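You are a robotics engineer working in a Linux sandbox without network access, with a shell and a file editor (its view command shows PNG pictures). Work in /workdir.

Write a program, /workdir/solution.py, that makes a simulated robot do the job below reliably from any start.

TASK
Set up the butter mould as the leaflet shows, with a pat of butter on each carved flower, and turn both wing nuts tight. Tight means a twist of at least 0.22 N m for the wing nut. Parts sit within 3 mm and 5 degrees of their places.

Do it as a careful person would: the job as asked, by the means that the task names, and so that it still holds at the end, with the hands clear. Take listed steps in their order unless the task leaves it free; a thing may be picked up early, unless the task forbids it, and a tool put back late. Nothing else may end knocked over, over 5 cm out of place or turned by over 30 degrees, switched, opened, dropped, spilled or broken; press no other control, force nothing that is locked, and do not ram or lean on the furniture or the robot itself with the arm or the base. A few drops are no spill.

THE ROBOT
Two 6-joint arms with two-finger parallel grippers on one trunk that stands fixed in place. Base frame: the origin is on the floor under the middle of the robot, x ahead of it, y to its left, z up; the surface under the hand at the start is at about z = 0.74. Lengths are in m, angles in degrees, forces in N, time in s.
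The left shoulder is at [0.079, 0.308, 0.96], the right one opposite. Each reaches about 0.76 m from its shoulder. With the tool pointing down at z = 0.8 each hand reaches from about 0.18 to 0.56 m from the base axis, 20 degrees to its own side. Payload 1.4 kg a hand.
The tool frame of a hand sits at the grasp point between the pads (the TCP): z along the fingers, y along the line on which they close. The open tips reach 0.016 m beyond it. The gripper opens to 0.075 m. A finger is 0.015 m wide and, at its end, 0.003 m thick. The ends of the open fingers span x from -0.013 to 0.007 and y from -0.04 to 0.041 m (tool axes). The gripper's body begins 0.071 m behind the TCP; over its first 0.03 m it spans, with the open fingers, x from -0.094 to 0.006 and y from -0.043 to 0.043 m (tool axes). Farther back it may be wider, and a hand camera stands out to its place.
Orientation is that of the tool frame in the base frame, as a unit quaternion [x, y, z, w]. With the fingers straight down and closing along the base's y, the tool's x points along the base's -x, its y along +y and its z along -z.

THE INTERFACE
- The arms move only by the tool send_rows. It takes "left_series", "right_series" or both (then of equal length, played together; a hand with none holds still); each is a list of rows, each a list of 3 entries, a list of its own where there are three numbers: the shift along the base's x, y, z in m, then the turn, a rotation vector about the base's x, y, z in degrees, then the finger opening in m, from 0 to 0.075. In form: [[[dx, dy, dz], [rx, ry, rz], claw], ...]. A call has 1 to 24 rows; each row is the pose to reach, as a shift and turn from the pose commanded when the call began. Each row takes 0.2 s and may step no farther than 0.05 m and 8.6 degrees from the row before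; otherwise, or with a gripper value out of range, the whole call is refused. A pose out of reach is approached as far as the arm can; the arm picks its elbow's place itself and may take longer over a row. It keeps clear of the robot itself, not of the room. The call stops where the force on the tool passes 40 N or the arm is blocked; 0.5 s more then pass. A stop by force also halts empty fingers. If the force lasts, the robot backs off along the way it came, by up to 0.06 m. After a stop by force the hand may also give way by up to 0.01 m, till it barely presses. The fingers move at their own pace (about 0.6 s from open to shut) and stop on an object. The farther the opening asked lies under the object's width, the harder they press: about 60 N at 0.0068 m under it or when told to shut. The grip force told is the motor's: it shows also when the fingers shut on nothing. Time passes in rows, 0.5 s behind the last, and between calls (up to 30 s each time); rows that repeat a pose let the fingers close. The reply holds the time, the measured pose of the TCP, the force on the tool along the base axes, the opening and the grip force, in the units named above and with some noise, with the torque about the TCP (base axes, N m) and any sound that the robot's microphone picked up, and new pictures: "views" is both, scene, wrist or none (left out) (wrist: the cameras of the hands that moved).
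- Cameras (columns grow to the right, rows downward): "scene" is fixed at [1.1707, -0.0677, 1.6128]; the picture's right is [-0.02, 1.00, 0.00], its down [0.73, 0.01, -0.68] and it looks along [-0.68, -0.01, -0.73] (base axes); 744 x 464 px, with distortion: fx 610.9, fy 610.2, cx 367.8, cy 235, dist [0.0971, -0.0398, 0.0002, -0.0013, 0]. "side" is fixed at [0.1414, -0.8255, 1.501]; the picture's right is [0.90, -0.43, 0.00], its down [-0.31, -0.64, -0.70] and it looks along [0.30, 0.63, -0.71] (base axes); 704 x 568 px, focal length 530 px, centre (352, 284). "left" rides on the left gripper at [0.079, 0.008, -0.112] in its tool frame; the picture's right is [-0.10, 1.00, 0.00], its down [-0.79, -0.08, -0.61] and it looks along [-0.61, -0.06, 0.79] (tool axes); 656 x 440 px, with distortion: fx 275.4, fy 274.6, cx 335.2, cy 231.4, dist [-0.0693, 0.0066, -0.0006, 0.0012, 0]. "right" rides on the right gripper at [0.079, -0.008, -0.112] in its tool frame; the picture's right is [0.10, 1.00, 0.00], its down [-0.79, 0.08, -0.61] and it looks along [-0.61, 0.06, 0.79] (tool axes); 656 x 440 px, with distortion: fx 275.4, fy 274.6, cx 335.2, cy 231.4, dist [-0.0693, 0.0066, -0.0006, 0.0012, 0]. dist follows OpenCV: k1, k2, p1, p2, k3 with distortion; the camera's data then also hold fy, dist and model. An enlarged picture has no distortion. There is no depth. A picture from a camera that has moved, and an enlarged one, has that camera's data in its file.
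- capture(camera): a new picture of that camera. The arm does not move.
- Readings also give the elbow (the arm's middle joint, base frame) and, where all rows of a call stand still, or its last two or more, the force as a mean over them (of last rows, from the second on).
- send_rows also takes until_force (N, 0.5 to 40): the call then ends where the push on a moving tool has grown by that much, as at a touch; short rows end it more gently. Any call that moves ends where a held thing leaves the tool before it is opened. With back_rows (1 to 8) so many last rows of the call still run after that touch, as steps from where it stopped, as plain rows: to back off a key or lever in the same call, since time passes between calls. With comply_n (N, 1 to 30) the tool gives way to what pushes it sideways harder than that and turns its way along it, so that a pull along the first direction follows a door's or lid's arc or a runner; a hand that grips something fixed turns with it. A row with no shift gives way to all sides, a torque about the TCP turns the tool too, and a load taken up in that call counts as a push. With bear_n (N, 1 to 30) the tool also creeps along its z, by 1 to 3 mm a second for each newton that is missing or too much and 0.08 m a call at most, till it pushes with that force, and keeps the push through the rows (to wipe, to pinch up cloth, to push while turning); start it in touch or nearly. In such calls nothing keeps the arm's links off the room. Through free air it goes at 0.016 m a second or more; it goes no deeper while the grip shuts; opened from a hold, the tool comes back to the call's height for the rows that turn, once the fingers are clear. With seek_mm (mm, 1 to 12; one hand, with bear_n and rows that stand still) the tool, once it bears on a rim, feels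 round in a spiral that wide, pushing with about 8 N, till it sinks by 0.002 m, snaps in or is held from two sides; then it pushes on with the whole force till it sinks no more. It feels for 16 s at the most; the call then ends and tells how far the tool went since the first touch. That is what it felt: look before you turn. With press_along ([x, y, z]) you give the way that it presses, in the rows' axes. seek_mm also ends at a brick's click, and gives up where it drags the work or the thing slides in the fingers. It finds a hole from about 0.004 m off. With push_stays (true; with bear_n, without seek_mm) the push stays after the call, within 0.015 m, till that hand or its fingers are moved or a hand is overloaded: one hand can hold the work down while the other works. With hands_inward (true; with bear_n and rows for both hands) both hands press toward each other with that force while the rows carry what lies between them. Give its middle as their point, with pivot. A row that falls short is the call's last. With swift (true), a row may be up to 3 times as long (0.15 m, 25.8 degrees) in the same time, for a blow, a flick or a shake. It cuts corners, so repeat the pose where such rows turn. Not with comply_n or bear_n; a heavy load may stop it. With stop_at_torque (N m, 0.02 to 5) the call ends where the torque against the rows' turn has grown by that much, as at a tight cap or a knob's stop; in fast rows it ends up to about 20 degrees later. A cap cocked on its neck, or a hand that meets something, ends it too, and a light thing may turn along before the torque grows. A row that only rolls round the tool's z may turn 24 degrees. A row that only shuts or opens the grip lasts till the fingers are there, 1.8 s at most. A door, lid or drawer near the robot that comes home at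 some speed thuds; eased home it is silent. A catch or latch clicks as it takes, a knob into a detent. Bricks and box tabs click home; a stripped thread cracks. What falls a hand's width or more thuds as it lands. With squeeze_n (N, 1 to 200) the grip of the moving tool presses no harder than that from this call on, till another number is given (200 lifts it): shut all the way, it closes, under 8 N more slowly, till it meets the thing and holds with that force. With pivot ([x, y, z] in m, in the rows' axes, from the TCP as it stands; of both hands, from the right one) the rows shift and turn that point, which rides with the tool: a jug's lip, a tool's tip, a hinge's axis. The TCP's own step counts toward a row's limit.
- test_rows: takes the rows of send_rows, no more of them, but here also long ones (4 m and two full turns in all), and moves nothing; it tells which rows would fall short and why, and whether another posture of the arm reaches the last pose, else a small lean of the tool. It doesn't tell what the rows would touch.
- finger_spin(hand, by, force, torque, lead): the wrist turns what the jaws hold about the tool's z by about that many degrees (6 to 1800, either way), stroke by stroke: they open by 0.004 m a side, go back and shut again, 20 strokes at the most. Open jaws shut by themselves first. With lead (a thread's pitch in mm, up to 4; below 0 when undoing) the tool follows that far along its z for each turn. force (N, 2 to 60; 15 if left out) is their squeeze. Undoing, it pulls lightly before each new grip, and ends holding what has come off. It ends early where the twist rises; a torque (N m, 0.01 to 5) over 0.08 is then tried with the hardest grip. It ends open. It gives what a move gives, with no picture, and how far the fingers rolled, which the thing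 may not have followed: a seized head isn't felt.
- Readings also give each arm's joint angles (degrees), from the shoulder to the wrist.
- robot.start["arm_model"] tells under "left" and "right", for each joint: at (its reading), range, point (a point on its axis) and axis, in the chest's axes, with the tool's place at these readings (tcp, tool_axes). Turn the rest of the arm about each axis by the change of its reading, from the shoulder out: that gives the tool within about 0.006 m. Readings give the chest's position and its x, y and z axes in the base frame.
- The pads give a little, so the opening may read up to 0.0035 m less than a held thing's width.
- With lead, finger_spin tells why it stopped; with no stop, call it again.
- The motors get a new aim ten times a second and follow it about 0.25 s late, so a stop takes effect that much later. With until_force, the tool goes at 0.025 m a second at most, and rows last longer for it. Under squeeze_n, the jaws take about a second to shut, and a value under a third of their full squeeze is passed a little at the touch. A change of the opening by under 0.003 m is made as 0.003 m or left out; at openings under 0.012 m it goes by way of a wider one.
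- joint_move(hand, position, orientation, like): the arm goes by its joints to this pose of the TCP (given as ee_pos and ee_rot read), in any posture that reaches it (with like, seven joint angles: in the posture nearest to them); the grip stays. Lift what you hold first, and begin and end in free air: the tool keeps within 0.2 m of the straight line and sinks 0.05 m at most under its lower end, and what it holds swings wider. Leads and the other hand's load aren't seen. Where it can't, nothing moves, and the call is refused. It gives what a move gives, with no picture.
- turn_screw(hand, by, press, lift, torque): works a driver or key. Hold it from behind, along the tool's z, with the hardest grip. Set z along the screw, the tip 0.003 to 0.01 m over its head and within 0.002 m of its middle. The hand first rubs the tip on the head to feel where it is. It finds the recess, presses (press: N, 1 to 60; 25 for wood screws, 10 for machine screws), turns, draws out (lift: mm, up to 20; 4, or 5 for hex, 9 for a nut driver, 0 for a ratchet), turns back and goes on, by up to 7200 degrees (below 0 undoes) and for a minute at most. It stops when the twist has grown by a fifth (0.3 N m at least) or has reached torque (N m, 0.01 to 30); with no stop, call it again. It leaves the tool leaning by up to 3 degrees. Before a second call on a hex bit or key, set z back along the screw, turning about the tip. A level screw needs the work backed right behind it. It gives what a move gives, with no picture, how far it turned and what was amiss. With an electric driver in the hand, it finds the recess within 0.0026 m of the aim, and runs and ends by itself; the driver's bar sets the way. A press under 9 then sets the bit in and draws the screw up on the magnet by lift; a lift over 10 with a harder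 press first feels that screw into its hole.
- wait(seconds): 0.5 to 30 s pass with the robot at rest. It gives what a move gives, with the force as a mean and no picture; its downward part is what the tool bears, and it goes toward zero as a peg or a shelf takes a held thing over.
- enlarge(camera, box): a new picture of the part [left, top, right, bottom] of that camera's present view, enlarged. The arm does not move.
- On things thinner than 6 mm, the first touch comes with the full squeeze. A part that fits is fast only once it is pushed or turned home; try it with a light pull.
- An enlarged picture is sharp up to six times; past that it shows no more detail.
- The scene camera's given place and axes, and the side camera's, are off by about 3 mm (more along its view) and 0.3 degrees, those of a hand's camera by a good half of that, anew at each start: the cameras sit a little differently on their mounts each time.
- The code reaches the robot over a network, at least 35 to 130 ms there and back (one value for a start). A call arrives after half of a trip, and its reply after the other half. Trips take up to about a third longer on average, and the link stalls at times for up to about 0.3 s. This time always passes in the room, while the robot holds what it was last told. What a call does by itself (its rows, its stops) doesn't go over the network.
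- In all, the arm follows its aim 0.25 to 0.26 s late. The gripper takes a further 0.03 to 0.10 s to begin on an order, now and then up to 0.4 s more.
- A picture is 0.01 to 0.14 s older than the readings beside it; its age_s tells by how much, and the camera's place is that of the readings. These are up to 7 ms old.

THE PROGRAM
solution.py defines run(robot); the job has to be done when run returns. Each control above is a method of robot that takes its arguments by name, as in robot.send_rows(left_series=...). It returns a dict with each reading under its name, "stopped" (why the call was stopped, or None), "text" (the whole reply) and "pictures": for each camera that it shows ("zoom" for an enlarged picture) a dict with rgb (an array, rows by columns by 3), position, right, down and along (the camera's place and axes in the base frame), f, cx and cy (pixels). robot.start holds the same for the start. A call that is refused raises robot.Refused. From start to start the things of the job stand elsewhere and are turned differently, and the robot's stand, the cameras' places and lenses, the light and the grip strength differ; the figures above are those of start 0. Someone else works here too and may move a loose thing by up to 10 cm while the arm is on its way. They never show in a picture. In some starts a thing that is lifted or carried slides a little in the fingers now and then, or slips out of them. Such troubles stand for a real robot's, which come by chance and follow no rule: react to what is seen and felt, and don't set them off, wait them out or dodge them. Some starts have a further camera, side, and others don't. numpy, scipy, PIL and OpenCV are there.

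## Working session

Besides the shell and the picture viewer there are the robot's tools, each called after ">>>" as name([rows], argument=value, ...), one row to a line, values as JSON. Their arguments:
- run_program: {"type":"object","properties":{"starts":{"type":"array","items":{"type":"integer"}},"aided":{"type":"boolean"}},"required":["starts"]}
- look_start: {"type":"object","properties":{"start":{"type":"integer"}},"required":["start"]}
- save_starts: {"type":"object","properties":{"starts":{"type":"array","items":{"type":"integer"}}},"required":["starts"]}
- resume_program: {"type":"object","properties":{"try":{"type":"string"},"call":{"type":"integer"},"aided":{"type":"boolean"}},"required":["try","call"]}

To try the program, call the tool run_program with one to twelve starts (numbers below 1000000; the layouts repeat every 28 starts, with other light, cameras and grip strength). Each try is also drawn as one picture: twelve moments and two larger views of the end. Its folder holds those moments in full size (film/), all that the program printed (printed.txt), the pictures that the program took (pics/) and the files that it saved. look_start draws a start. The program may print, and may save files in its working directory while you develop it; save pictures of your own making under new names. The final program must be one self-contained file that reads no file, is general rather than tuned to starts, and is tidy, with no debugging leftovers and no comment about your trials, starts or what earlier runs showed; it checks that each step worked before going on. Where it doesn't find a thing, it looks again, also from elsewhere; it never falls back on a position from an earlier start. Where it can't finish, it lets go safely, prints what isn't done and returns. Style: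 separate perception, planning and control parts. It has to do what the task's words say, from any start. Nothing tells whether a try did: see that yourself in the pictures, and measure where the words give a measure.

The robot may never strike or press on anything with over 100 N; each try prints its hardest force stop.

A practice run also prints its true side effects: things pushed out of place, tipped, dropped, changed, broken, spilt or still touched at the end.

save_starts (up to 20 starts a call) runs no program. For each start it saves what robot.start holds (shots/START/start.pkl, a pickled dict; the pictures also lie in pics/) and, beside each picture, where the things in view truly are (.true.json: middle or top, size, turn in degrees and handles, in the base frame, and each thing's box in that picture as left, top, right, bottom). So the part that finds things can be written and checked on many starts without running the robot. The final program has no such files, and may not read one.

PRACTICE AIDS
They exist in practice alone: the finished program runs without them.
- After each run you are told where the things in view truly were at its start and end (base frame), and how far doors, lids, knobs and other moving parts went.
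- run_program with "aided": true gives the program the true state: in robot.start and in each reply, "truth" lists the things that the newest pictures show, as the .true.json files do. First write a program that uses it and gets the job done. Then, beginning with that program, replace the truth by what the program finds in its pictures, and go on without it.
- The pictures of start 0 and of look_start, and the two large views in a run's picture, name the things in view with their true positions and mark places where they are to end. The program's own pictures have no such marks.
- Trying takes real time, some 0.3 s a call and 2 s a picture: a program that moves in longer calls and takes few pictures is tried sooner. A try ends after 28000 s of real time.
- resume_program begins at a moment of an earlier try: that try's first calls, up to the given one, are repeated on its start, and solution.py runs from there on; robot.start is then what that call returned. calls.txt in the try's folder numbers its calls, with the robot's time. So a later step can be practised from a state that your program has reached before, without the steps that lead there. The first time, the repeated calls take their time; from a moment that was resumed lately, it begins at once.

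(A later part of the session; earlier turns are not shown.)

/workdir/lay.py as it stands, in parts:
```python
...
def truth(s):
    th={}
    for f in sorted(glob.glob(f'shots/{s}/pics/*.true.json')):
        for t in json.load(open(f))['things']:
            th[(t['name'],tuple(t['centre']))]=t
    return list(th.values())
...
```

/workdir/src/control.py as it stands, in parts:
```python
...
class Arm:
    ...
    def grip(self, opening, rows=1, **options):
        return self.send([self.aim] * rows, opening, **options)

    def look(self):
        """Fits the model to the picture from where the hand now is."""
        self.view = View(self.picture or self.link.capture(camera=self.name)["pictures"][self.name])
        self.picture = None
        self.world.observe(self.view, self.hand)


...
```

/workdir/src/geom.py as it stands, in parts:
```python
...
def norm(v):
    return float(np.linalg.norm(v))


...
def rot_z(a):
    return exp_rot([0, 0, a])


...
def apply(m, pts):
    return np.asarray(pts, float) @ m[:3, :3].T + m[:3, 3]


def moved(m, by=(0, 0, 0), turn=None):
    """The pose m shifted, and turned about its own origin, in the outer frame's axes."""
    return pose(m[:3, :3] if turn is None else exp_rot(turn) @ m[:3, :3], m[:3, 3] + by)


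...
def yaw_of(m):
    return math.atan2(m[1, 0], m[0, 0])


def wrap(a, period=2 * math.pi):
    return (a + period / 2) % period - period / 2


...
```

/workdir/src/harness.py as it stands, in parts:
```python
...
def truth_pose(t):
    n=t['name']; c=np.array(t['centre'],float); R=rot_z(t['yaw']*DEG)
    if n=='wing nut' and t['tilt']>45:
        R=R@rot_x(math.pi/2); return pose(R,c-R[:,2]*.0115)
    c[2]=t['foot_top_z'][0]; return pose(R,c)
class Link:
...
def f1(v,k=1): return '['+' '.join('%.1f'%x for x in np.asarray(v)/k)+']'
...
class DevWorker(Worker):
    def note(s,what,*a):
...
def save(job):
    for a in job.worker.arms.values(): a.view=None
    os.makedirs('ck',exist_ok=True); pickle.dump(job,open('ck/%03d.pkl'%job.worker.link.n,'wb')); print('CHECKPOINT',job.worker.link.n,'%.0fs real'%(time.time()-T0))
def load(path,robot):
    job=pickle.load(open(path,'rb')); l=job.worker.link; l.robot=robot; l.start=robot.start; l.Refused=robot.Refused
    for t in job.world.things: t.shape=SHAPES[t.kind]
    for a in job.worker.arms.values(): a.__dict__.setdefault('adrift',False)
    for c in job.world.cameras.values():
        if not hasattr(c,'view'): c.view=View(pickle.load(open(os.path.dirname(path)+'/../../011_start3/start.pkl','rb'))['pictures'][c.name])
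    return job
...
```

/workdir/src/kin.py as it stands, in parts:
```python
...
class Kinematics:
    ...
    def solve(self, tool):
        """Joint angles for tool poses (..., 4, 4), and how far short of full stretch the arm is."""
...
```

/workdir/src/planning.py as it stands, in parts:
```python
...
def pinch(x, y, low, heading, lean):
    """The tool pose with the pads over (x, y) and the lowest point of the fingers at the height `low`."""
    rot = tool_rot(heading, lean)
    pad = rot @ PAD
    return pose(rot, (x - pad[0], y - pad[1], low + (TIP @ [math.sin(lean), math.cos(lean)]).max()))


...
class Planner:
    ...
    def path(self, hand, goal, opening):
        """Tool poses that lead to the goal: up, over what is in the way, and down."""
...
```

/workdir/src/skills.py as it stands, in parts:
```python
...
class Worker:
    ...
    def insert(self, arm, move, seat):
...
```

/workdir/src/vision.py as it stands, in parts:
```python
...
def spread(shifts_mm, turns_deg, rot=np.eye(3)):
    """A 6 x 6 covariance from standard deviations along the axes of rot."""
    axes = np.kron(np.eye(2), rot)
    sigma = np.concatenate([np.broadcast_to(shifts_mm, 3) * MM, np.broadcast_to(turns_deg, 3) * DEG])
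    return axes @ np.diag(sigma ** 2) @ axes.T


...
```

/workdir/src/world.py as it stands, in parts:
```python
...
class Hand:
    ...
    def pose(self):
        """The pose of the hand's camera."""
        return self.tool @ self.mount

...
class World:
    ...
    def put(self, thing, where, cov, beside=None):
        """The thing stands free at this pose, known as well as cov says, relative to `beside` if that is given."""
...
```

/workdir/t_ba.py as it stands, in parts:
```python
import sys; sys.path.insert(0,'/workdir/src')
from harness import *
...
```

View /workdir/v/a.png

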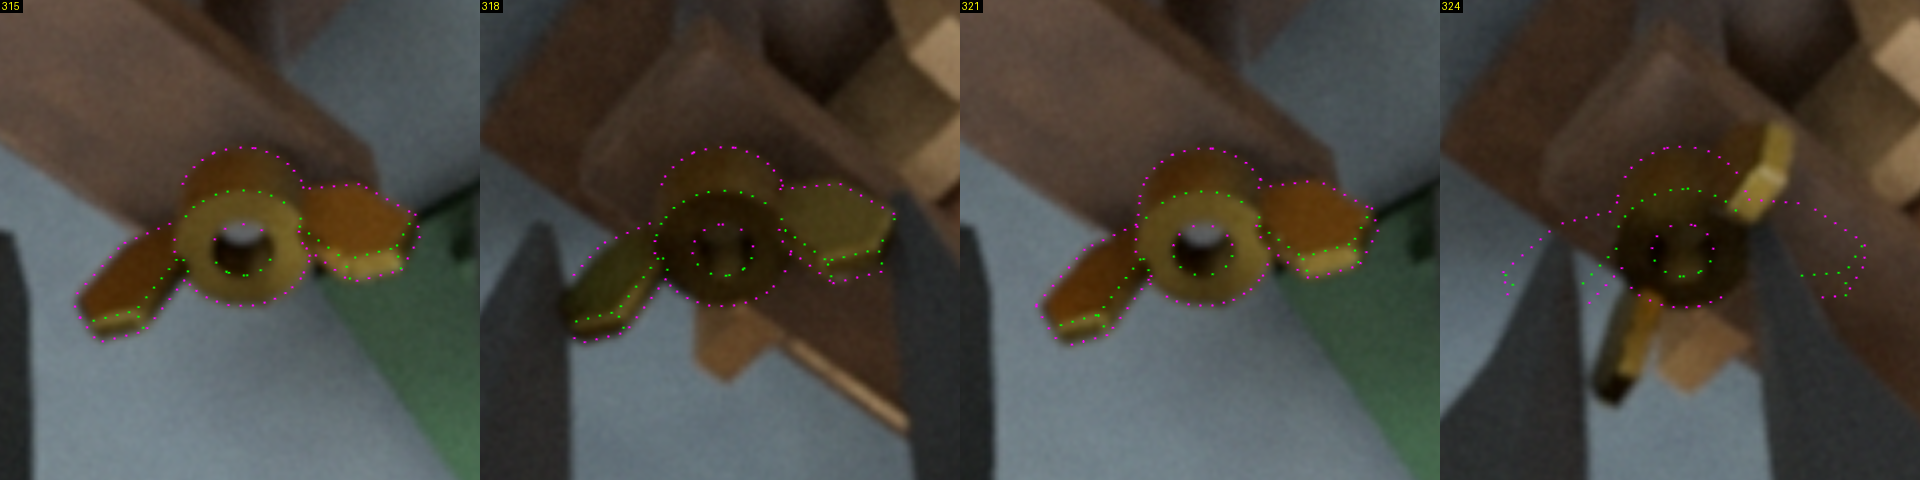

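```bash
cd /workdir; cat > solution.py <<'EOF'
import sys; sys.path.insert(0,'/workdir/src')
from harness import *
import harness
def run(robot):
    job=load('/workdir/runs/031_start3/ck/324.pkl',robot); W=job.worker; w=job.world
    harness.CHEAT=False
    move=job.move; thing=move.thing; arm=W.arms[move.hand]; hand=arm.hand; seat=job.steps[6][0]
    def rep(tag):
        arm.look(); m=inv(W.base.pose@seat.pose)@thing.pose
        t=min((t for t in W.link.truth if t['name']=='wing nut'),key=lambda t:norm(t['centre']-thing.centre)); b=W.link.truth[0]
        print(tag,f1(m[:3,3],MM),'%.0f'%(yaw_of(thing.pose)/DEG),'%.2f'%thing.seen[0],t['foot_top_z'][0],t['yaw'],hand.force,hand.torque.tolist(),'w%.1f'%(hand.width/MM),'roll %.1f aim %.1f'%(hand.joints[5]/DEG,arm.kin.solve(arm.aim)[0][5]/DEG),b['centre'][:2],b['yaw'],'%.0fs'%W.link.clock)
    G=pinch(0,0,3.5*MM,0,0)
    def tool(yaw,z): return pose(rot_z(yaw),apply(W.base.pose,[*seat.pose[:2,3],z]))@G
    def sweep(a,b,z,step=7.5): return [tool(y,z) for y in np.linspace(a,b,int(abs(b-a)/DEG/step)+2)[1:]]
    w.put(thing,pose(rot_z(-154*DEG),thing.pose[:3,3]),spread((.3,.3,1),(.3,.3,3)),W.base)
    arm.grip(.06,2); z=.114
    for k in range(8):
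        now=yaw_of(hand.tool@inv(G)); yaw=now+(yaw_of(thing.pose)-now)%math.pi
        while hand.joints[5]-(yaw-now)*.92>-100*DEG+.92*math.pi: yaw+=math.pi
        arm.go(sweep(now,yaw,z),look=True); rep('   back'); W.note('grasp',arm,tool(yaw,z))
        z=(inv(W.base.pose)@thing.pose)[2,3]
        if z<.1117: save(job)
        arm.grip(0,squeeze_n=25)
        turn=min((102*DEG-hand.joints[5])/.92,math.pi*1.05); y0=yaw_of(hand.tool)
        st=arm.go(sweep(yaw,yaw-turn,z-.001),free=False,stop_at_torque=.12,look=True)
        w.put(thing,moved(thing.pose,turn=UP*wrap(yaw_of(hand.tool)-y0)),spread((.3,.3,1),(.3,.3,3)),W.base); rep('turn %d'%k)
        if st: save(job); break
        arm.grip(.06,1)
    for k in range(4):
        r=robot.wait(seconds=.6); print(r['left_ft_torque'],r['left_joint angles'][-1])
EOF
```

```text
(no output)
```

>>> resume_program(try="031_start3", call=324, aided=true)

```text
start 3: the program ran to its end; ended at 861 s after 38 calls; force stops 0; side effects: bm nut1 is still touched; picture: runs/032_start3/film.png
truly, at the start (base frame, m): mould base middle [0.481, -0.015, 0.8], turned -87.0 degrees; long side middle [0.375, 0.405, 0.776], turned -9.0 degrees; long side middle [0.367, 0.355, 0.776], turned -9.0 degrees; cross board middle [0.36, 0.306, 0.773], turned -9.0 degrees; cross board middle [0.352, 0.256, 0.773], turned -9.0 degrees; cross board middle [0.345, 0.207, 0.773], turned -9.0 degrees; carved plate middle [0.542, 0.42, 0.746], turned -51.0 degrees; butter pat middle [0.366, -0.286, 0.762], turned -1.0 degrees; pressing block middle [0.528, 0.28, 0.756], turned -10.0 degrees; carved plate middle [0.518, -0.24, 0.746], turned 33.0 degrees; butter pat middle [0.365, -0.372, 0.762], turned -1.0 degrees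; pressing block middle [0.595, -0.492, 0.756], turned -109.0 degrees; press bar middle [0.259, -0.282, 0.747], turned -98.0 degrees; wing nut middle [0.358, 0.015, 0.749], turned 55.0 degrees; wing nut middle [0.284, 0.021, 0.749], turned -166.0 degrees; board stand middle [0.36, 0.306, 0.75], turned -99.0 degrees
truly, at the end (base frame, m): mould base middle [0.375, -0.014, 0.8], turned -81.0 degrees; long side middle [0.346, -0.019, 0.786], turned -81.0 degrees; long side middle [0.404, -0.01, 0.786], turned -81.0 degrees; cross board middle [0.375, -0.015, 0.789], turned 9.0 degrees; cross board middle [0.363, 0.063, 0.789], turned 9.0 degrees; cross board middle [0.387, -0.091, 0.789], turned 9.0 degrees; pressing block middle [0.368, 0.024, 0.82], turned -81.0 degrees; pressing block middle [0.382, -0.052, 0.82], turned -81.0 degrees; press bar middle [0.376, -0.015, 0.844], turned -81.0 degrees; wing nut middle [0.497, -0.363, 0.749], turned -159.0 degrees; wing nut middle [0.355, 0.103, 0.862], turned -32.0 degrees; board stand middle [0.36, 0.306, 0.75], turned -99.0 degrees; little fir middle [0.33, -0.64, 0.767], turned -90.0 degrees; butter slate middle [0.365, -0.329, 0.744], turned -91.0 degrees; red candle middle [0.46, -0.6, 0.781], turned -90.0 degrees; turned post middle [0.52, -0.6, 0.821], turned -90.0 degrees
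   back [-0.6 -0.3 -5.9] -147 0.88 0.854 -146.0 [ 1.3 -0.3 -0.1] [0.01, 0.03, 0.01] w59.8 roll -49.9 aim -49.9 [0.375, -0.014] -81.0 748s
[326 748s] grasp miss [-1.7 3.4 1.9] [-0.2 -0.2 -0.4]
turn 0 [-0.2 -0.2 -5.8] 55 0.68 0.854 60.0 [ 0.8 -2.3  2.6] [-0.01, 0.22, 0.09] w16.3 roll 101.1 aim 101.7 [0.375, -0.014] -81.0 758s
   back [-0.2 -0.4 -6.1] 57 0.76 0.854 60.0 [0.  0.1 0.1] [0.01, 0.02, 0.02] w60.2 roll -77.9 aim -77.7 [0.375, -0.014] -81.0 766s
[331 766s] grasp miss [-0.3 1.5 0.3] [0.6 -0.5 -0.4]
turn 1 [-0.2 -0.4 -6.1] -131 0.54 0.853 -114.0 [-0.1 -0.9  1.5] [-0.02, 0.02, 0.03] w16.3 roll 96.2 aim 96.6 [0.375, -0.014] -81.0 780s
   back [-0.3 -0.5 -6.4] -130 0.64 0.853 -115.0 [ 4.3 -3.4 -0.7] [0.03, 0.03, -0.01] w59.8 roll -71.5 aim -71.5 [0.375, -0.014] -81.0 788s
[337 788s] grasp miss [-0.5 0.7 0.6] [0.4 -0.4 -0.7]
turn 2 [-0.2 -0.4 -7.4] 50 0.59 0.852 60.0 [ 0.  -0.2  1.4] [0.08, 0.1, 0.03] w16.0 roll 101.7 aim 102.0 [0.375, -0.014] -81.0 801s
   back [-0.3 -0.5 -7.4] 49 0.61 0.852 60.0 [-3.4  0.4 -1. ] [-0.03, -0.06, 0.04] w59.8 roll -73.7 aim -73.5 [0.375, -0.014] -81.0 809s
[343 809s] grasp miss [-1.3 0.7 0.6] [0.7 -0.6 -0.0]
turn 3 [-0.3 -0.5 -7.4] -139 0.48 0.852 -118.0 [-0.3 -0.5  2.3] [0.03, 0.06, 0.06] w16.0 roll 100.9 aim 101.3 [0.375, -0.014] -81.0 820s
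   back [-0.2 -0.5 -7.7] -137 0.57 0.852 -119.0 [ 0.7 -0.2 -1.9] [0.0, 0.0, -0.01] w59.8 roll -64.8 aim -64.6 [0.375, -0.014] -81.0 828s
[349 828s] grasp miss [-0.1 1.2 0.8] [0.4 -0.4 -0.1]
turn 4 [-0.2 -0.5 -7.7] 43 0.49 0.851 60.0 [ 0.4 -0.5  2.9] [0.02, 0.06, 0.06] w16.0 roll 102.2 aim 102.8 [0.375, -0.014] -81.0 840s
   back [-0.2 -0.6 -8.1] 46 0.65 0.851 60.0 [ 1.1 -0.3  0.3] [0.02, 0.02, 0.01] w60.2 roll -66.4 aim -66.2 [0.375, -0.014] -81.0 848s
[355 848s] grasp miss [-0.7 -0.9 1.7] [0.6 -0.2 -0.4]
  [357] STOP stopped in row 14 (left hand): the torque grew by the amount asked; the commanded pose is now the measured one
  [357] > stopped in row 14 (left hand): the torque grew by the amount asked; the commanded pose is now the measured one
turn 5 [-0.2 -0.6 -8.1] -48 0.51 0.851 -32.0 [-0.2 -0.3 -0.5] [-0.04, 0.1, -0.07] w16.0 roll 20.1 aim 20.2 [0.375, -0.014] -81.0 856s
CHECKPOINT 358 303s real
[0.0, 0.01, -0.06] -20.2
[-0.02, 0.02, -0.01] -20.2
[-0.02, 0.02, -0.04] -20.2
[-0.03, 0.02, -0.03] -20.1
```

```bash
cd /workdir; ls; wc -l src/*.py; cat solution.py
```

```text
dev.py
lay.py
mont.py
pics
runs
shots
solution.py
src
start0
t_ba.py
t_but.py
t_but2.py
t_but3.py
t_col.py
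t_dim.py
t_dims.py
t_err.py
t_fing.py
t_fing2.py
t_fit.py
t_go.py
t_jerr.py
t_jerr2.py
t_kin.py
t_look.py
t_noise.py
t_nut.py
t_plan.py
topdown.py
v
  129 src/control.py
   51 src/explore.py
   88 src/geom.py
  129 src/harness.py
   51 src/job.py
   70 src/kin.py
  353 src/planning.py
  208 src/shapes.py
  274 src/skills.py
  289 src/vision.py
  333 src/world.py
 1975 total
import sys; sys.path.insert(0,'/workdir/src')
from harness import *
import harness
def run(robot):
    job=load('/workdir/runs/031_start3/ck/324.pkl',robot); W=job.worker; w=job.world
    harness.CHEAT=False
    move=job.move; thing=move.thing; arm=W.arms[move.hand]; hand=arm.hand; seat=job.steps[6][0]
    def rep(tag):
        arm.look(); m=inv(W.base.pose@seat.pose)@thing.pose
        t=min((t for t in W.link.truth if t['name']=='wing nut'),key=lambda t:norm(t['centre']-thing.centre)); b=W.link.truth[0]
        print(tag,f1(m[:3,3],MM),'%.0f'%(yaw_of(thing.pose)/DEG),'%.2f'%thing.seen[0],t['foot_top_z'][0],t['yaw'],hand.force,hand.torque.tolist(),'w%.1f'%(hand.width/MM),'roll %.1f aim %.1f'%(hand.joints[5]/DEG,arm.kin.solve(arm.aim)[0][5]/DEG),b['centre'][:2],b['yaw'],'%.0fs'%W.link.clock)
    G=pinch(0,0,3.5*MM,0,0)
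    def tool(yaw,z): return pose(rot_z(yaw),apply(W.base.pose,[*seat.pose[:2,3],z]))@G
    def sweep(a,b,z,step=7.5): return [tool(y,z) for y in np.linspace(a,b,int(abs(b-a)/DEG/step)+2)[1:]]
    w.put(thing,pose(rot_z(-154*DEG),thing.pose[:3,3]),spread((.3,.3,1),(.3,.3,3)),W.base)
    arm.grip(.06,2); z=.114
    for k in range(8):
        now=yaw_of(hand.tool@inv(G)); yaw=now+(yaw_of(thing.pose)-now)%math.pi
        while hand.joints[5]-(yaw-now)*.92>-100*DEG+.92*math.pi: yaw+=math.pi
        arm.go(sweep(now,yaw,z),look=True); rep('   back'); W.note('grasp',arm,tool(yaw,z))
        z=(inv(W.base.pose)@thing.pose)[2,3]
        if z<.1117: save(job)
        arm.grip(0,squeeze_n=25)
        turn=min((102*DEG-hand.joints[5])/.92,math.pi*1.05); y0=yaw_of(hand.tool)
        st=arm.go(sweep(yaw,yaw-turn,z-.001),free=False,stop_at_torque=.12,look=True)
        w.put(thing,moved(thing.pose,turn=UP*wrap(yaw_of(hand.tool)-y0)),spread((.3,.3,1),(.3,.3,3)),W.base); rep('turn %d'%k)
        if st: save(job); break
        arm.grip(.06,1)
    for k in range(4):
        r=robot.wait(seconds=.6); print(r['left_ft_torque'],r['left_joint angles'][-1])
```

```bash
cd /workdir; cat src/geom.py src/kin.py src/shapes.py
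```

```text
import math

import cv2
import numpy as np
from scipy.spatial.transform import Rotation

# ---------------------------------------------------------------- geometry

UP = np.array([0.0, 0.0, 1.0])
MM = 0.001
DEG = math.pi / 180


def unit(v):
    v = np.asarray(v, float)
    return v / (np.linalg.norm(v, axis=-1, keepdims=True) + 1e-12)


def norm(v):
    return float(np.linalg.norm(v))


def exp_rot(v):
    return cv2.Rodrigues(np.asarray(v, float).reshape(3, 1))[0]


def log_rot(rot):
    return Rotation.from_matrix(rot).as_rotvec()


def rot_x(a):
    return exp_rot([a, 0, 0])


def rot_y(a):
    return exp_rot([0, a, 0])


def rot_z(a):
    return exp_rot([0, 0, a])


def pose(rot=None, pos=(0, 0, 0)):
    m = np.eye(4)
    if rot is not None:
        m[:3, :3] = rot
    m[:3, 3] = pos
    return m


def shift(x, y, z):
    return pose(None, (x, y, z))


def inv(m):
    return pose(m[:3, :3].T, -m[:3, :3].T @ m[:3, 3])


def apply(m, pts):
    return np.asarray(pts, float) @ m[:3, :3].T + m[:3, 3]


def moved(m, by=(0, 0, 0), turn=None):
    """The pose m shifted, and turned about its own origin, in the outer frame's axes."""
    return pose(m[:3, :3] if turn is None else exp_rot(turn) @ m[:3, :3], m[:3, 3] + by)


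def pose_gap(a, b):
    """Shift and turn that take pose a to pose b."""
    return b[:3, 3] - a[:3, 3], log_rot(b[:3, :3] @ a[:3, :3].T)


def yaw_of(m):
    return math.atan2(m[1, 0], m[0, 0])


def wrap(a, period=2 * math.pi):
    return (a + period / 2) % period - period / 2


def dots(path, spacing):
    path = np.array(path, float)
    return np.vstack([np.linspace(a, b, int(norm(b - a) / spacing) + 2)[:-1] for a, b in zip(path, path[1:])] + [path[-1]])


def tool_rot(heading, lean):
    """Fingers closing level, leaning from straight down toward `heading` (away from the camera)."""
    return rot_z(heading) @ rot_y(math.pi - lean)
from geom import *


class Kinematics:
    """Closed-form model of one arm. Joints: swing, shoulder, elbow, pitch, side, roll (radians)."""

    def __init__(self, model, chest):
        keep = [0, 1, 3, 4, 5, 6]
        point = np.array(model["point"])[keep] + chest
        axis = unit(np.array(model["axis"])[keep])
        at = np.array(model["at"])[keep] * DEG
        tool = pose(Rotation.from_matrix(np.array(model["tool_axes"]).T).as_matrix(), model["tcp"] + chest)
        along = tool[:3, 2]
        wrist = point[5] + along * ((point[4] - point[5]) @ along)
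        self.foot = np.array([point[0][0], point[0][1], point[1][2]])
        self.offset = norm((point[1] - point[0])[:2])
        self.upper = norm(point[2] - point[1])
        self.fore = norm(point[3] - point[2])
        self.neck = norm(wrist - point[3])
        self.wrist = apply(inv(tool), wrist) * [1, 0, 1]
        q = self.solve(tool)[0]
        natural = self.frames(q)[1]
        self.sign = np.sign((natural * axis).sum(1))
        self.zero = q - self.sign * at
        ends = np.array(model["range"])[keep] * DEG * self.sign[:, None] + self.zero[:, None]
        self.low, self.high = ends.min(1), ends.max(1)

    def solve(self, tool):
        """Joint angles for tool poses (..., 4, 4), and how far short of full stretch the arm is."""
        x, z = tool[..., :3, 0], tool[..., :3, 2]
        w = tool[..., :3, :3] @ self.wrist + tool[..., :3, 3] - self.foot
        swing = np.arctan2(w[..., 1], w[..., 0])
        c, s = np.cos(swing), np.sin(swing)
        z_out, z_side = c * z[..., 0] + s * z[..., 1], c * z[..., 1] - s * z[..., 0]
        x_out, x_side = c * x[..., 0] + s * x[..., 1], c * x[..., 1] - s * x[..., 0]
        aim = np.arctan2(z_out, z[..., 2]) % (2 * np.pi)
        side = np.arcsin(np.clip(z_side, -1, 1))
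        ca, sa = np.cos(aim), np.sin(aim)
        roll = np.arctan2(x_side * np.cos(side) - (x_out * sa + x[..., 2] * ca) * np.sin(side),
                          x_out * ca - x[..., 2] * sa)
        out = np.hypot(w[..., 0], w[..., 1]) - self.offset - self.neck * sa
        high = w[..., 2] - self.neck * ca
        span = np.hypot(out, high)
        elbow = np.arccos(np.clip((span ** 2 - self.upper ** 2 - self.fore ** 2) / (2 * self.upper * self.fore), -1, 1))
        shoulder = np.arctan2(out, high) - np.arctan2(self.fore * np.sin(elbow), self.upper + self.fore * np.cos(elbow))
        q = np.stack([swing, shoulder, elbow, aim - shoulder - elbow, side, roll], -1)
        return q, self.upper + self.fore - span

    def frames(self, q):
        """Points on the joints' axes, the axes, and the tool's pose."""
        rot = rot_z(q[0])
        points, axes = [self.foot], [UP]
        p = self.foot + rot[:, 0] * self.offset
        for angle, length in zip(q[1:4], (self.upper, self.fore, self.neck)):
            points.append(p)
            axes.append(rot[:, 1])
            rot = rot @ rot_y(angle)
            p = p + rot[:, 2] * length
        axes.append(-rot[:, 0])
        rot = rot @ rot_x(-q[4])
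        axes.append(rot[:, 2])
        rot = rot @ rot_z(q[5])
        return np.array(points + [p, p]), np.array(axes), pose(rot, p - rot @ self.wrist)

    def jacobian(self, q):
        points, axes, tool = self.frames(q)
        return np.vstack([np.cross(axes, tool[:3, 3] - points).T, axes.T])

    def from_reading(self, angles):
        return np.array(angles)[[0, 1, 3, 4, 5, 6]] * DEG * self.sign + self.zero
from geom import *
from scipy.spatial import ConvexHull


class Shape:
    """A part as the cameras see it: edges, upright cylinders, and convex solids that hide things. Built in mm."""

    def __init__(self, name, size):
        self.name, self.size = name, np.array(size) * MM
        self.lines, self.rods, self.solids = [], [], []

    def line(self, a, b, face1, face2, rounding=0.0, weight=1.0):
        self.lines.append([*np.multiply(a, MM), *np.multiply(b, MM), *face1, *face2, rounding * MM, weight])

    def prism(self, outline, low, high, rot=np.eye(3), rounding=0.0, ribs=True, inward=False, ends=(1, 1), weight=1.0):
        """Edges of an anticlockwise outline drawn out along z (of the frame rot); inward makes it a hollow."""
        pts = np.column_stack([outline, np.zeros(len(outline))])
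        ahead = np.roll(pts, -1, 0)
        sides = unit(np.cross(ahead - pts, UP)) * (-1 if inward else 1)
        for i, (a, b) in enumerate(zip(pts, ahead)):
            for z, way, end in ((low, -1, ends[0]), (high, 1, ends[1])):
                if end:
                    self.line(rot @ (a + UP * z), rot @ (b + UP * z), rot @ sides[i], rot @ UP * way * np.sign(end),
                              rounding if end > 0 else 0, weight * abs(end))
            if ribs:
                bulges = np.cross(sides[i - 1], sides[i])[2] > 0 and not inward
                self.line(rot @ (a + UP * low), rot @ (a + UP * high), rot @ sides[i - 1], rot @ sides[i],
                          rounding if bulges else 0, weight)

    def solid(self, corners):
        corners = np.array(corners, float) * MM
        self.solids.append((np.unique(ConvexHull(corners).equations.round(6), axis=0), corners))

    def block(self, xs, ys, zs):
        self.solid([(x, y, z) for x in xs for y in ys for z in zs])

    def rod(self, x, radius, low, high, rounding=0.0, ends=(-1, 1), weight=1.0):
        self.prism(circle(x, radius), low, high, rounding=rounding, ribs=False, ends=ends, weight=weight)
        self.rods.append([x * MM, radius * MM, low * MM, high * MM, weight])
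        self.solid([(*p, z) for p in circle(x, radius, 8) for z in (low, high)])

    def done(self):
        self.lines, self.rods = np.array(self.lines).reshape(-1, 14), np.array(self.rods).reshape(-1, 5)
        self.corners = np.vstack([c for _, c in self.solids])
        rim = np.vstack([self.corners, *(dots(line.reshape(2, 3), 0.012) for line in self.lines[:, :6])])
        self.rim = rim[np.unique(np.rint(rim / 0.006), axis=0, return_index=True)[1]]
        return self


def circle(x, radius, count=20):
    a = (np.arange(count) + 0.5) * 2 * math.pi / count
    radius = radius * 2 / (1 + math.cos(math.pi / count))
    return np.column_stack([x + radius * np.cos(a), radius * np.sin(a)])


def rectangle(half_x, half_y, y=0.0):
    return [(-half_x, y - half_y), (half_x, y - half_y), (half_x, y + half_y), (-half_x, y + half_y)]


STANDING = rot_x(math.pi / 2)
D = dict(bx=137, by=62, bz=24, gx=98.5, gy=29, gw=5.4, gd=6, px=39, pd=20, pr=3, ph=5, sx=118, sr=8, sh=73, tr=3.6, th=96,
         lx=98, lz=56, ls=78, lw=5.45, ld=28, lf=0.0, lr=1.15, lt=5, cx=50, cz=50, cs=29, cw=5.5, cd=23, cf=0.0,
         qx=33, qy=23, qz=12, qb=3.3, ux=32, uy=22, uz=28, ur=2, kx=33, ky=23, kz=10.5, kr=10.2, kh=32, kb=1.4,
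         ax=135, ay=14, az=14, ah=5.5, ar=1.3, nr=9, nh=12, nt=1.8, nb=4,
         w0x=8, w0z=2.4, w1x=16.9, w1z=5.3, w2x=23, w2z=16.4, w3x=19.8, w3z=23, w4x=13.4, w4z=23, w5x=7.9, w5z=12.1,
         rx=122, ry=55, rz=8, rl=20, rh=20, ri=6, ro=12)


def make_base(d=D):
    s = Shape("base", (274, 124, 120))
    s.prism(rectangle(d['bx'], d['by']), 2, d['bz'])
    s.block((-d['bx'], d['bx']), (-d['by'], d['by']), (2, d['bz'] - d['gd']))
    top = (d['bz'] - d['gd'], d['bz'])
    s.block((-d['bx'], d['bx']), (d['gw'] - d['gy'], d['gy'] - d['gw']), top)
    for way in (-1, 1):
        s.block((-d['bx'], d['bx']), (way * (d['gy'] + d['gw']), way * d['by']), top)
        s.block((way * d['gx'], way * d['bx']), (-d['by'], d['by']), top)
        s.prism(rectangle(d['gx'], d['gw'], way * d['gy']), *top, ribs=False, inward=True, ends=(0, 1))
        s.rod(way * d['sx'], d['sr'], d['bz'], d['bz'] + d['sh'])
        s.rod(way * d['sx'], d['tr'], d['bz'] + d['sh'], d['bz'] + d['th'], rounding=1, ends=(0, 1))
        for peg in (-d['pd'], d['pd']):
            s.rod(way * d['px'] + peg, d['pr'], d['bz'], d['bz'] + d['ph'], rounding=1.5)
    return s.done()


def make_board(name, half, height, slots, width, depth, flare, from_top, d):
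    s = Shape(name, (2 * half, 10, height))
    edge, floor = (height, height - depth) if from_top else (0, depth)
    notched = [p for x in slots for p in ((x - width - flare, edge), (x - width, floor), (x + width, floor),
                                          (x + width + flare, edge))]
    outline = [(-half, edge), *notched, (half, edge), (half, height - edge), (-half, height - edge)]
    t = d['lt']
    s.prism(outline[::-1] if from_top else outline, -t, t, STANDING, rounding=d['lr'])
    s.block((-half, half), (-t, t), (floor, height - edge))
    walls = [-half, *(x + w for x in slots for w in (-width - flare / 2, width + flare / 2)), half]
    for span in zip(walls[::2], walls[1::2]):
        s.block(span, (-t, t), (floor, edge))
    return s.done()


def make_long(d=D):
    return make_board("long side", d['lx'], d['lz'], (-d['ls'], 0, d['ls']), d['lw'], d['ld'], d['lf'], True, d)


def make_cross(d=D):
    return make_board("cross board", d['cx'], d['cz'], (-d['cs'], d['cs']), d['cw'], d['cd'], d['cf'], False, d)


def make_box(name, x, y, z, rounding):
    s = Shape(name, (2 * x, 2 * y, z))
    s.prism(rectangle(x, y), 0, z, rounding=rounding)
    s.block((-x, x), (-y, y), (0, z))
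    return s


def make_plate(d=D):
    return make_box("carved plate", d['qx'], d['qy'], d['qz'], 0).done()


def make_butter(d=D, squeezed=(1, 1)):
    return make_box("butter pat", d['ux'] * squeezed[0], d['uy'] * squeezed[1], d['uz'], d['ur']).done()


def make_block(d=D):
    s = make_box("pressing block", d['kx'], d['ky'], d['kz'], d['kb'])
    s.rod(0, d['kr'], d['kz'], d['kh'], rounding=d['kb'])
    return s.done()


def make_bar(d=D):
    s = make_box("press bar", d['ax'], d['ay'], d['az'], d['ar'])
    for way in (-1, 1):
        s.prism(circle(way * d['sx'], d['ah']), 0, d['az'], ribs=False, inward=True)
    return s.done()


def make_nut(d=D):
    s = Shape("wing nut", (46, 18, 23))
    s.rod(0, d['nr'], 0, d['nh'], ends=(1, 1))
    s.prism(circle(0, d['nb']), 0, d['nh'], ribs=False, inward=True)
    wing = np.array([(d[f'w{i}x'], d[f'w{i}z']) for i in range(6)])
    for outline in (wing, (wing * [-1, 1])[::-1]):
        s.prism(outline, -d['nt'], d['nt'], STANDING, rounding=0.4)
        s.solid([(x, y, z) for x, z in outline for y in (-d['nt'], d['nt'])])
    return s.done()


def make_rack(d=D):
    s = make_box("board stand", d['rx'], d['ry'], d['rz'], 1)
    for x in range(-100, 101, 50):
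        for way in (-1, 1):
            span = sorted((x + way * d['ri'], x + way * d['ro']))
            s.prism([(span[0], -d['rl']), (span[1], -d['rl']), (span[1], d['rl']), (span[0], d['rl'])], d['rz'], d['rh'],
                    rounding=1, ends=(0, 1), weight=0.3)
            s.block(span, (-d['rl'], d['rl']), (d['rz'], d['rh']))
    return s.done()


def make_slate(d=D):
    return make_box("slate", 90, 50, 8, 0.5).done()


def make_leaflet():
    s = Shape("leaflet", (420, 193, 265))
    slope, front = math.radians(30), -94
    tilt = rot_x(-slope)
    s.prism([(-210, 0), (210, 0), (210, 304), (-210, 304)], -1.5, 1.5, tilt @ STANDING)
    s.lines = [[*np.add(row[:3], [0, front * MM, 0]), *np.add(row[3:6], [0, front * MM, 0]), *row[6:]] for row in s.lines]
    for low in range(0, 304, 38):
        s.solid([tilt @ (x, y, z) + (0, front, 0) for x in (-210, 210) for y in (-1.5, 1.5) for z in (low, low + 38)])
    s.prism(rectangle(210, 96), 0, 2, ribs=False, ends=(0, 1))
    s.block((-210, 210), (-96, 96), (0, 2))
    return s.done()


FINGER_BACK = np.array([(2.5, 16), (-5.7, 15), (-8.5, 12), (-12.1, 8), (-16.6, 3), (-20.8, -3), (-26.5, -12), (-34.1, -24),
                        (-56, -40), (-80, -45), (-94, -50), (-94, -70)])
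FINGER_FRONT = np.array([(6.0, 3.0, 12), (6.2, 3.9, 6), (6.4, 5.1, -2), (6.6, 6.2, -10), (6.8, 8.7, -18), (7.0, 12, -26),
                         (7.2, 15, -34), (7.2, 26, -52), (7.2, 26, -70)])


def make_finger(way):
    s = Shape("finger", (0, 0, 0))
    back = [(x, 0, z) for x, z in FINGER_BACK]
    front = [(x, way * y, z) for x, y, z in FINGER_FRONT]
    for a, b in zip(back[:7], back[1:]):
        s.line(a, b, (0, -way, 0), (-0.7, 0, 0.7))
    for a, b in zip(front[:6], front[1:]):
        s.line(a, b, (1, 0, 0), (0, way, 0))
    s.line((5, 0, 16), (5, way * 2, 16), (1, 0, 0), (0, 0, 1), weight=3)
    s.solid([(5, 0, 16), (5, way * 2, 16), (6.6, 0, -12), (-26, way * 6, -12), *back[1:7], *front[:4]])
    s.solid([(6.6, 0, -12), (7.2, 0, -70), (-26, way * 6, -12), (-70, way * 26, -60), (-70, 0, -60), back[6], *front[3:]])
    return s.done()


def make_palm():
    s = Shape("palm", (0, 0, 0))
    s.block((-94, 7), (-55, 55), (-105, -55))
    s.block((-76, -12), (-32, 32), (-190, -105))
    return s.done()


MAKE = {"mould base": make_base, "long side": make_long, "cross board": make_cross, "carved plate": make_plate,
        "butter pat": make_butter, "pressing block": make_block, "press bar": make_bar, "wing nut": make_nut,
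        "board stand": make_rack, "butter slate": make_slate, "leaflet": make_leaflet}
SHAPES = {shape.name: shape for shape in (make() for make in MAKE.values())}
FINGERS = (make_finger(-1), make_finger(1))
PALM = make_palm()
```

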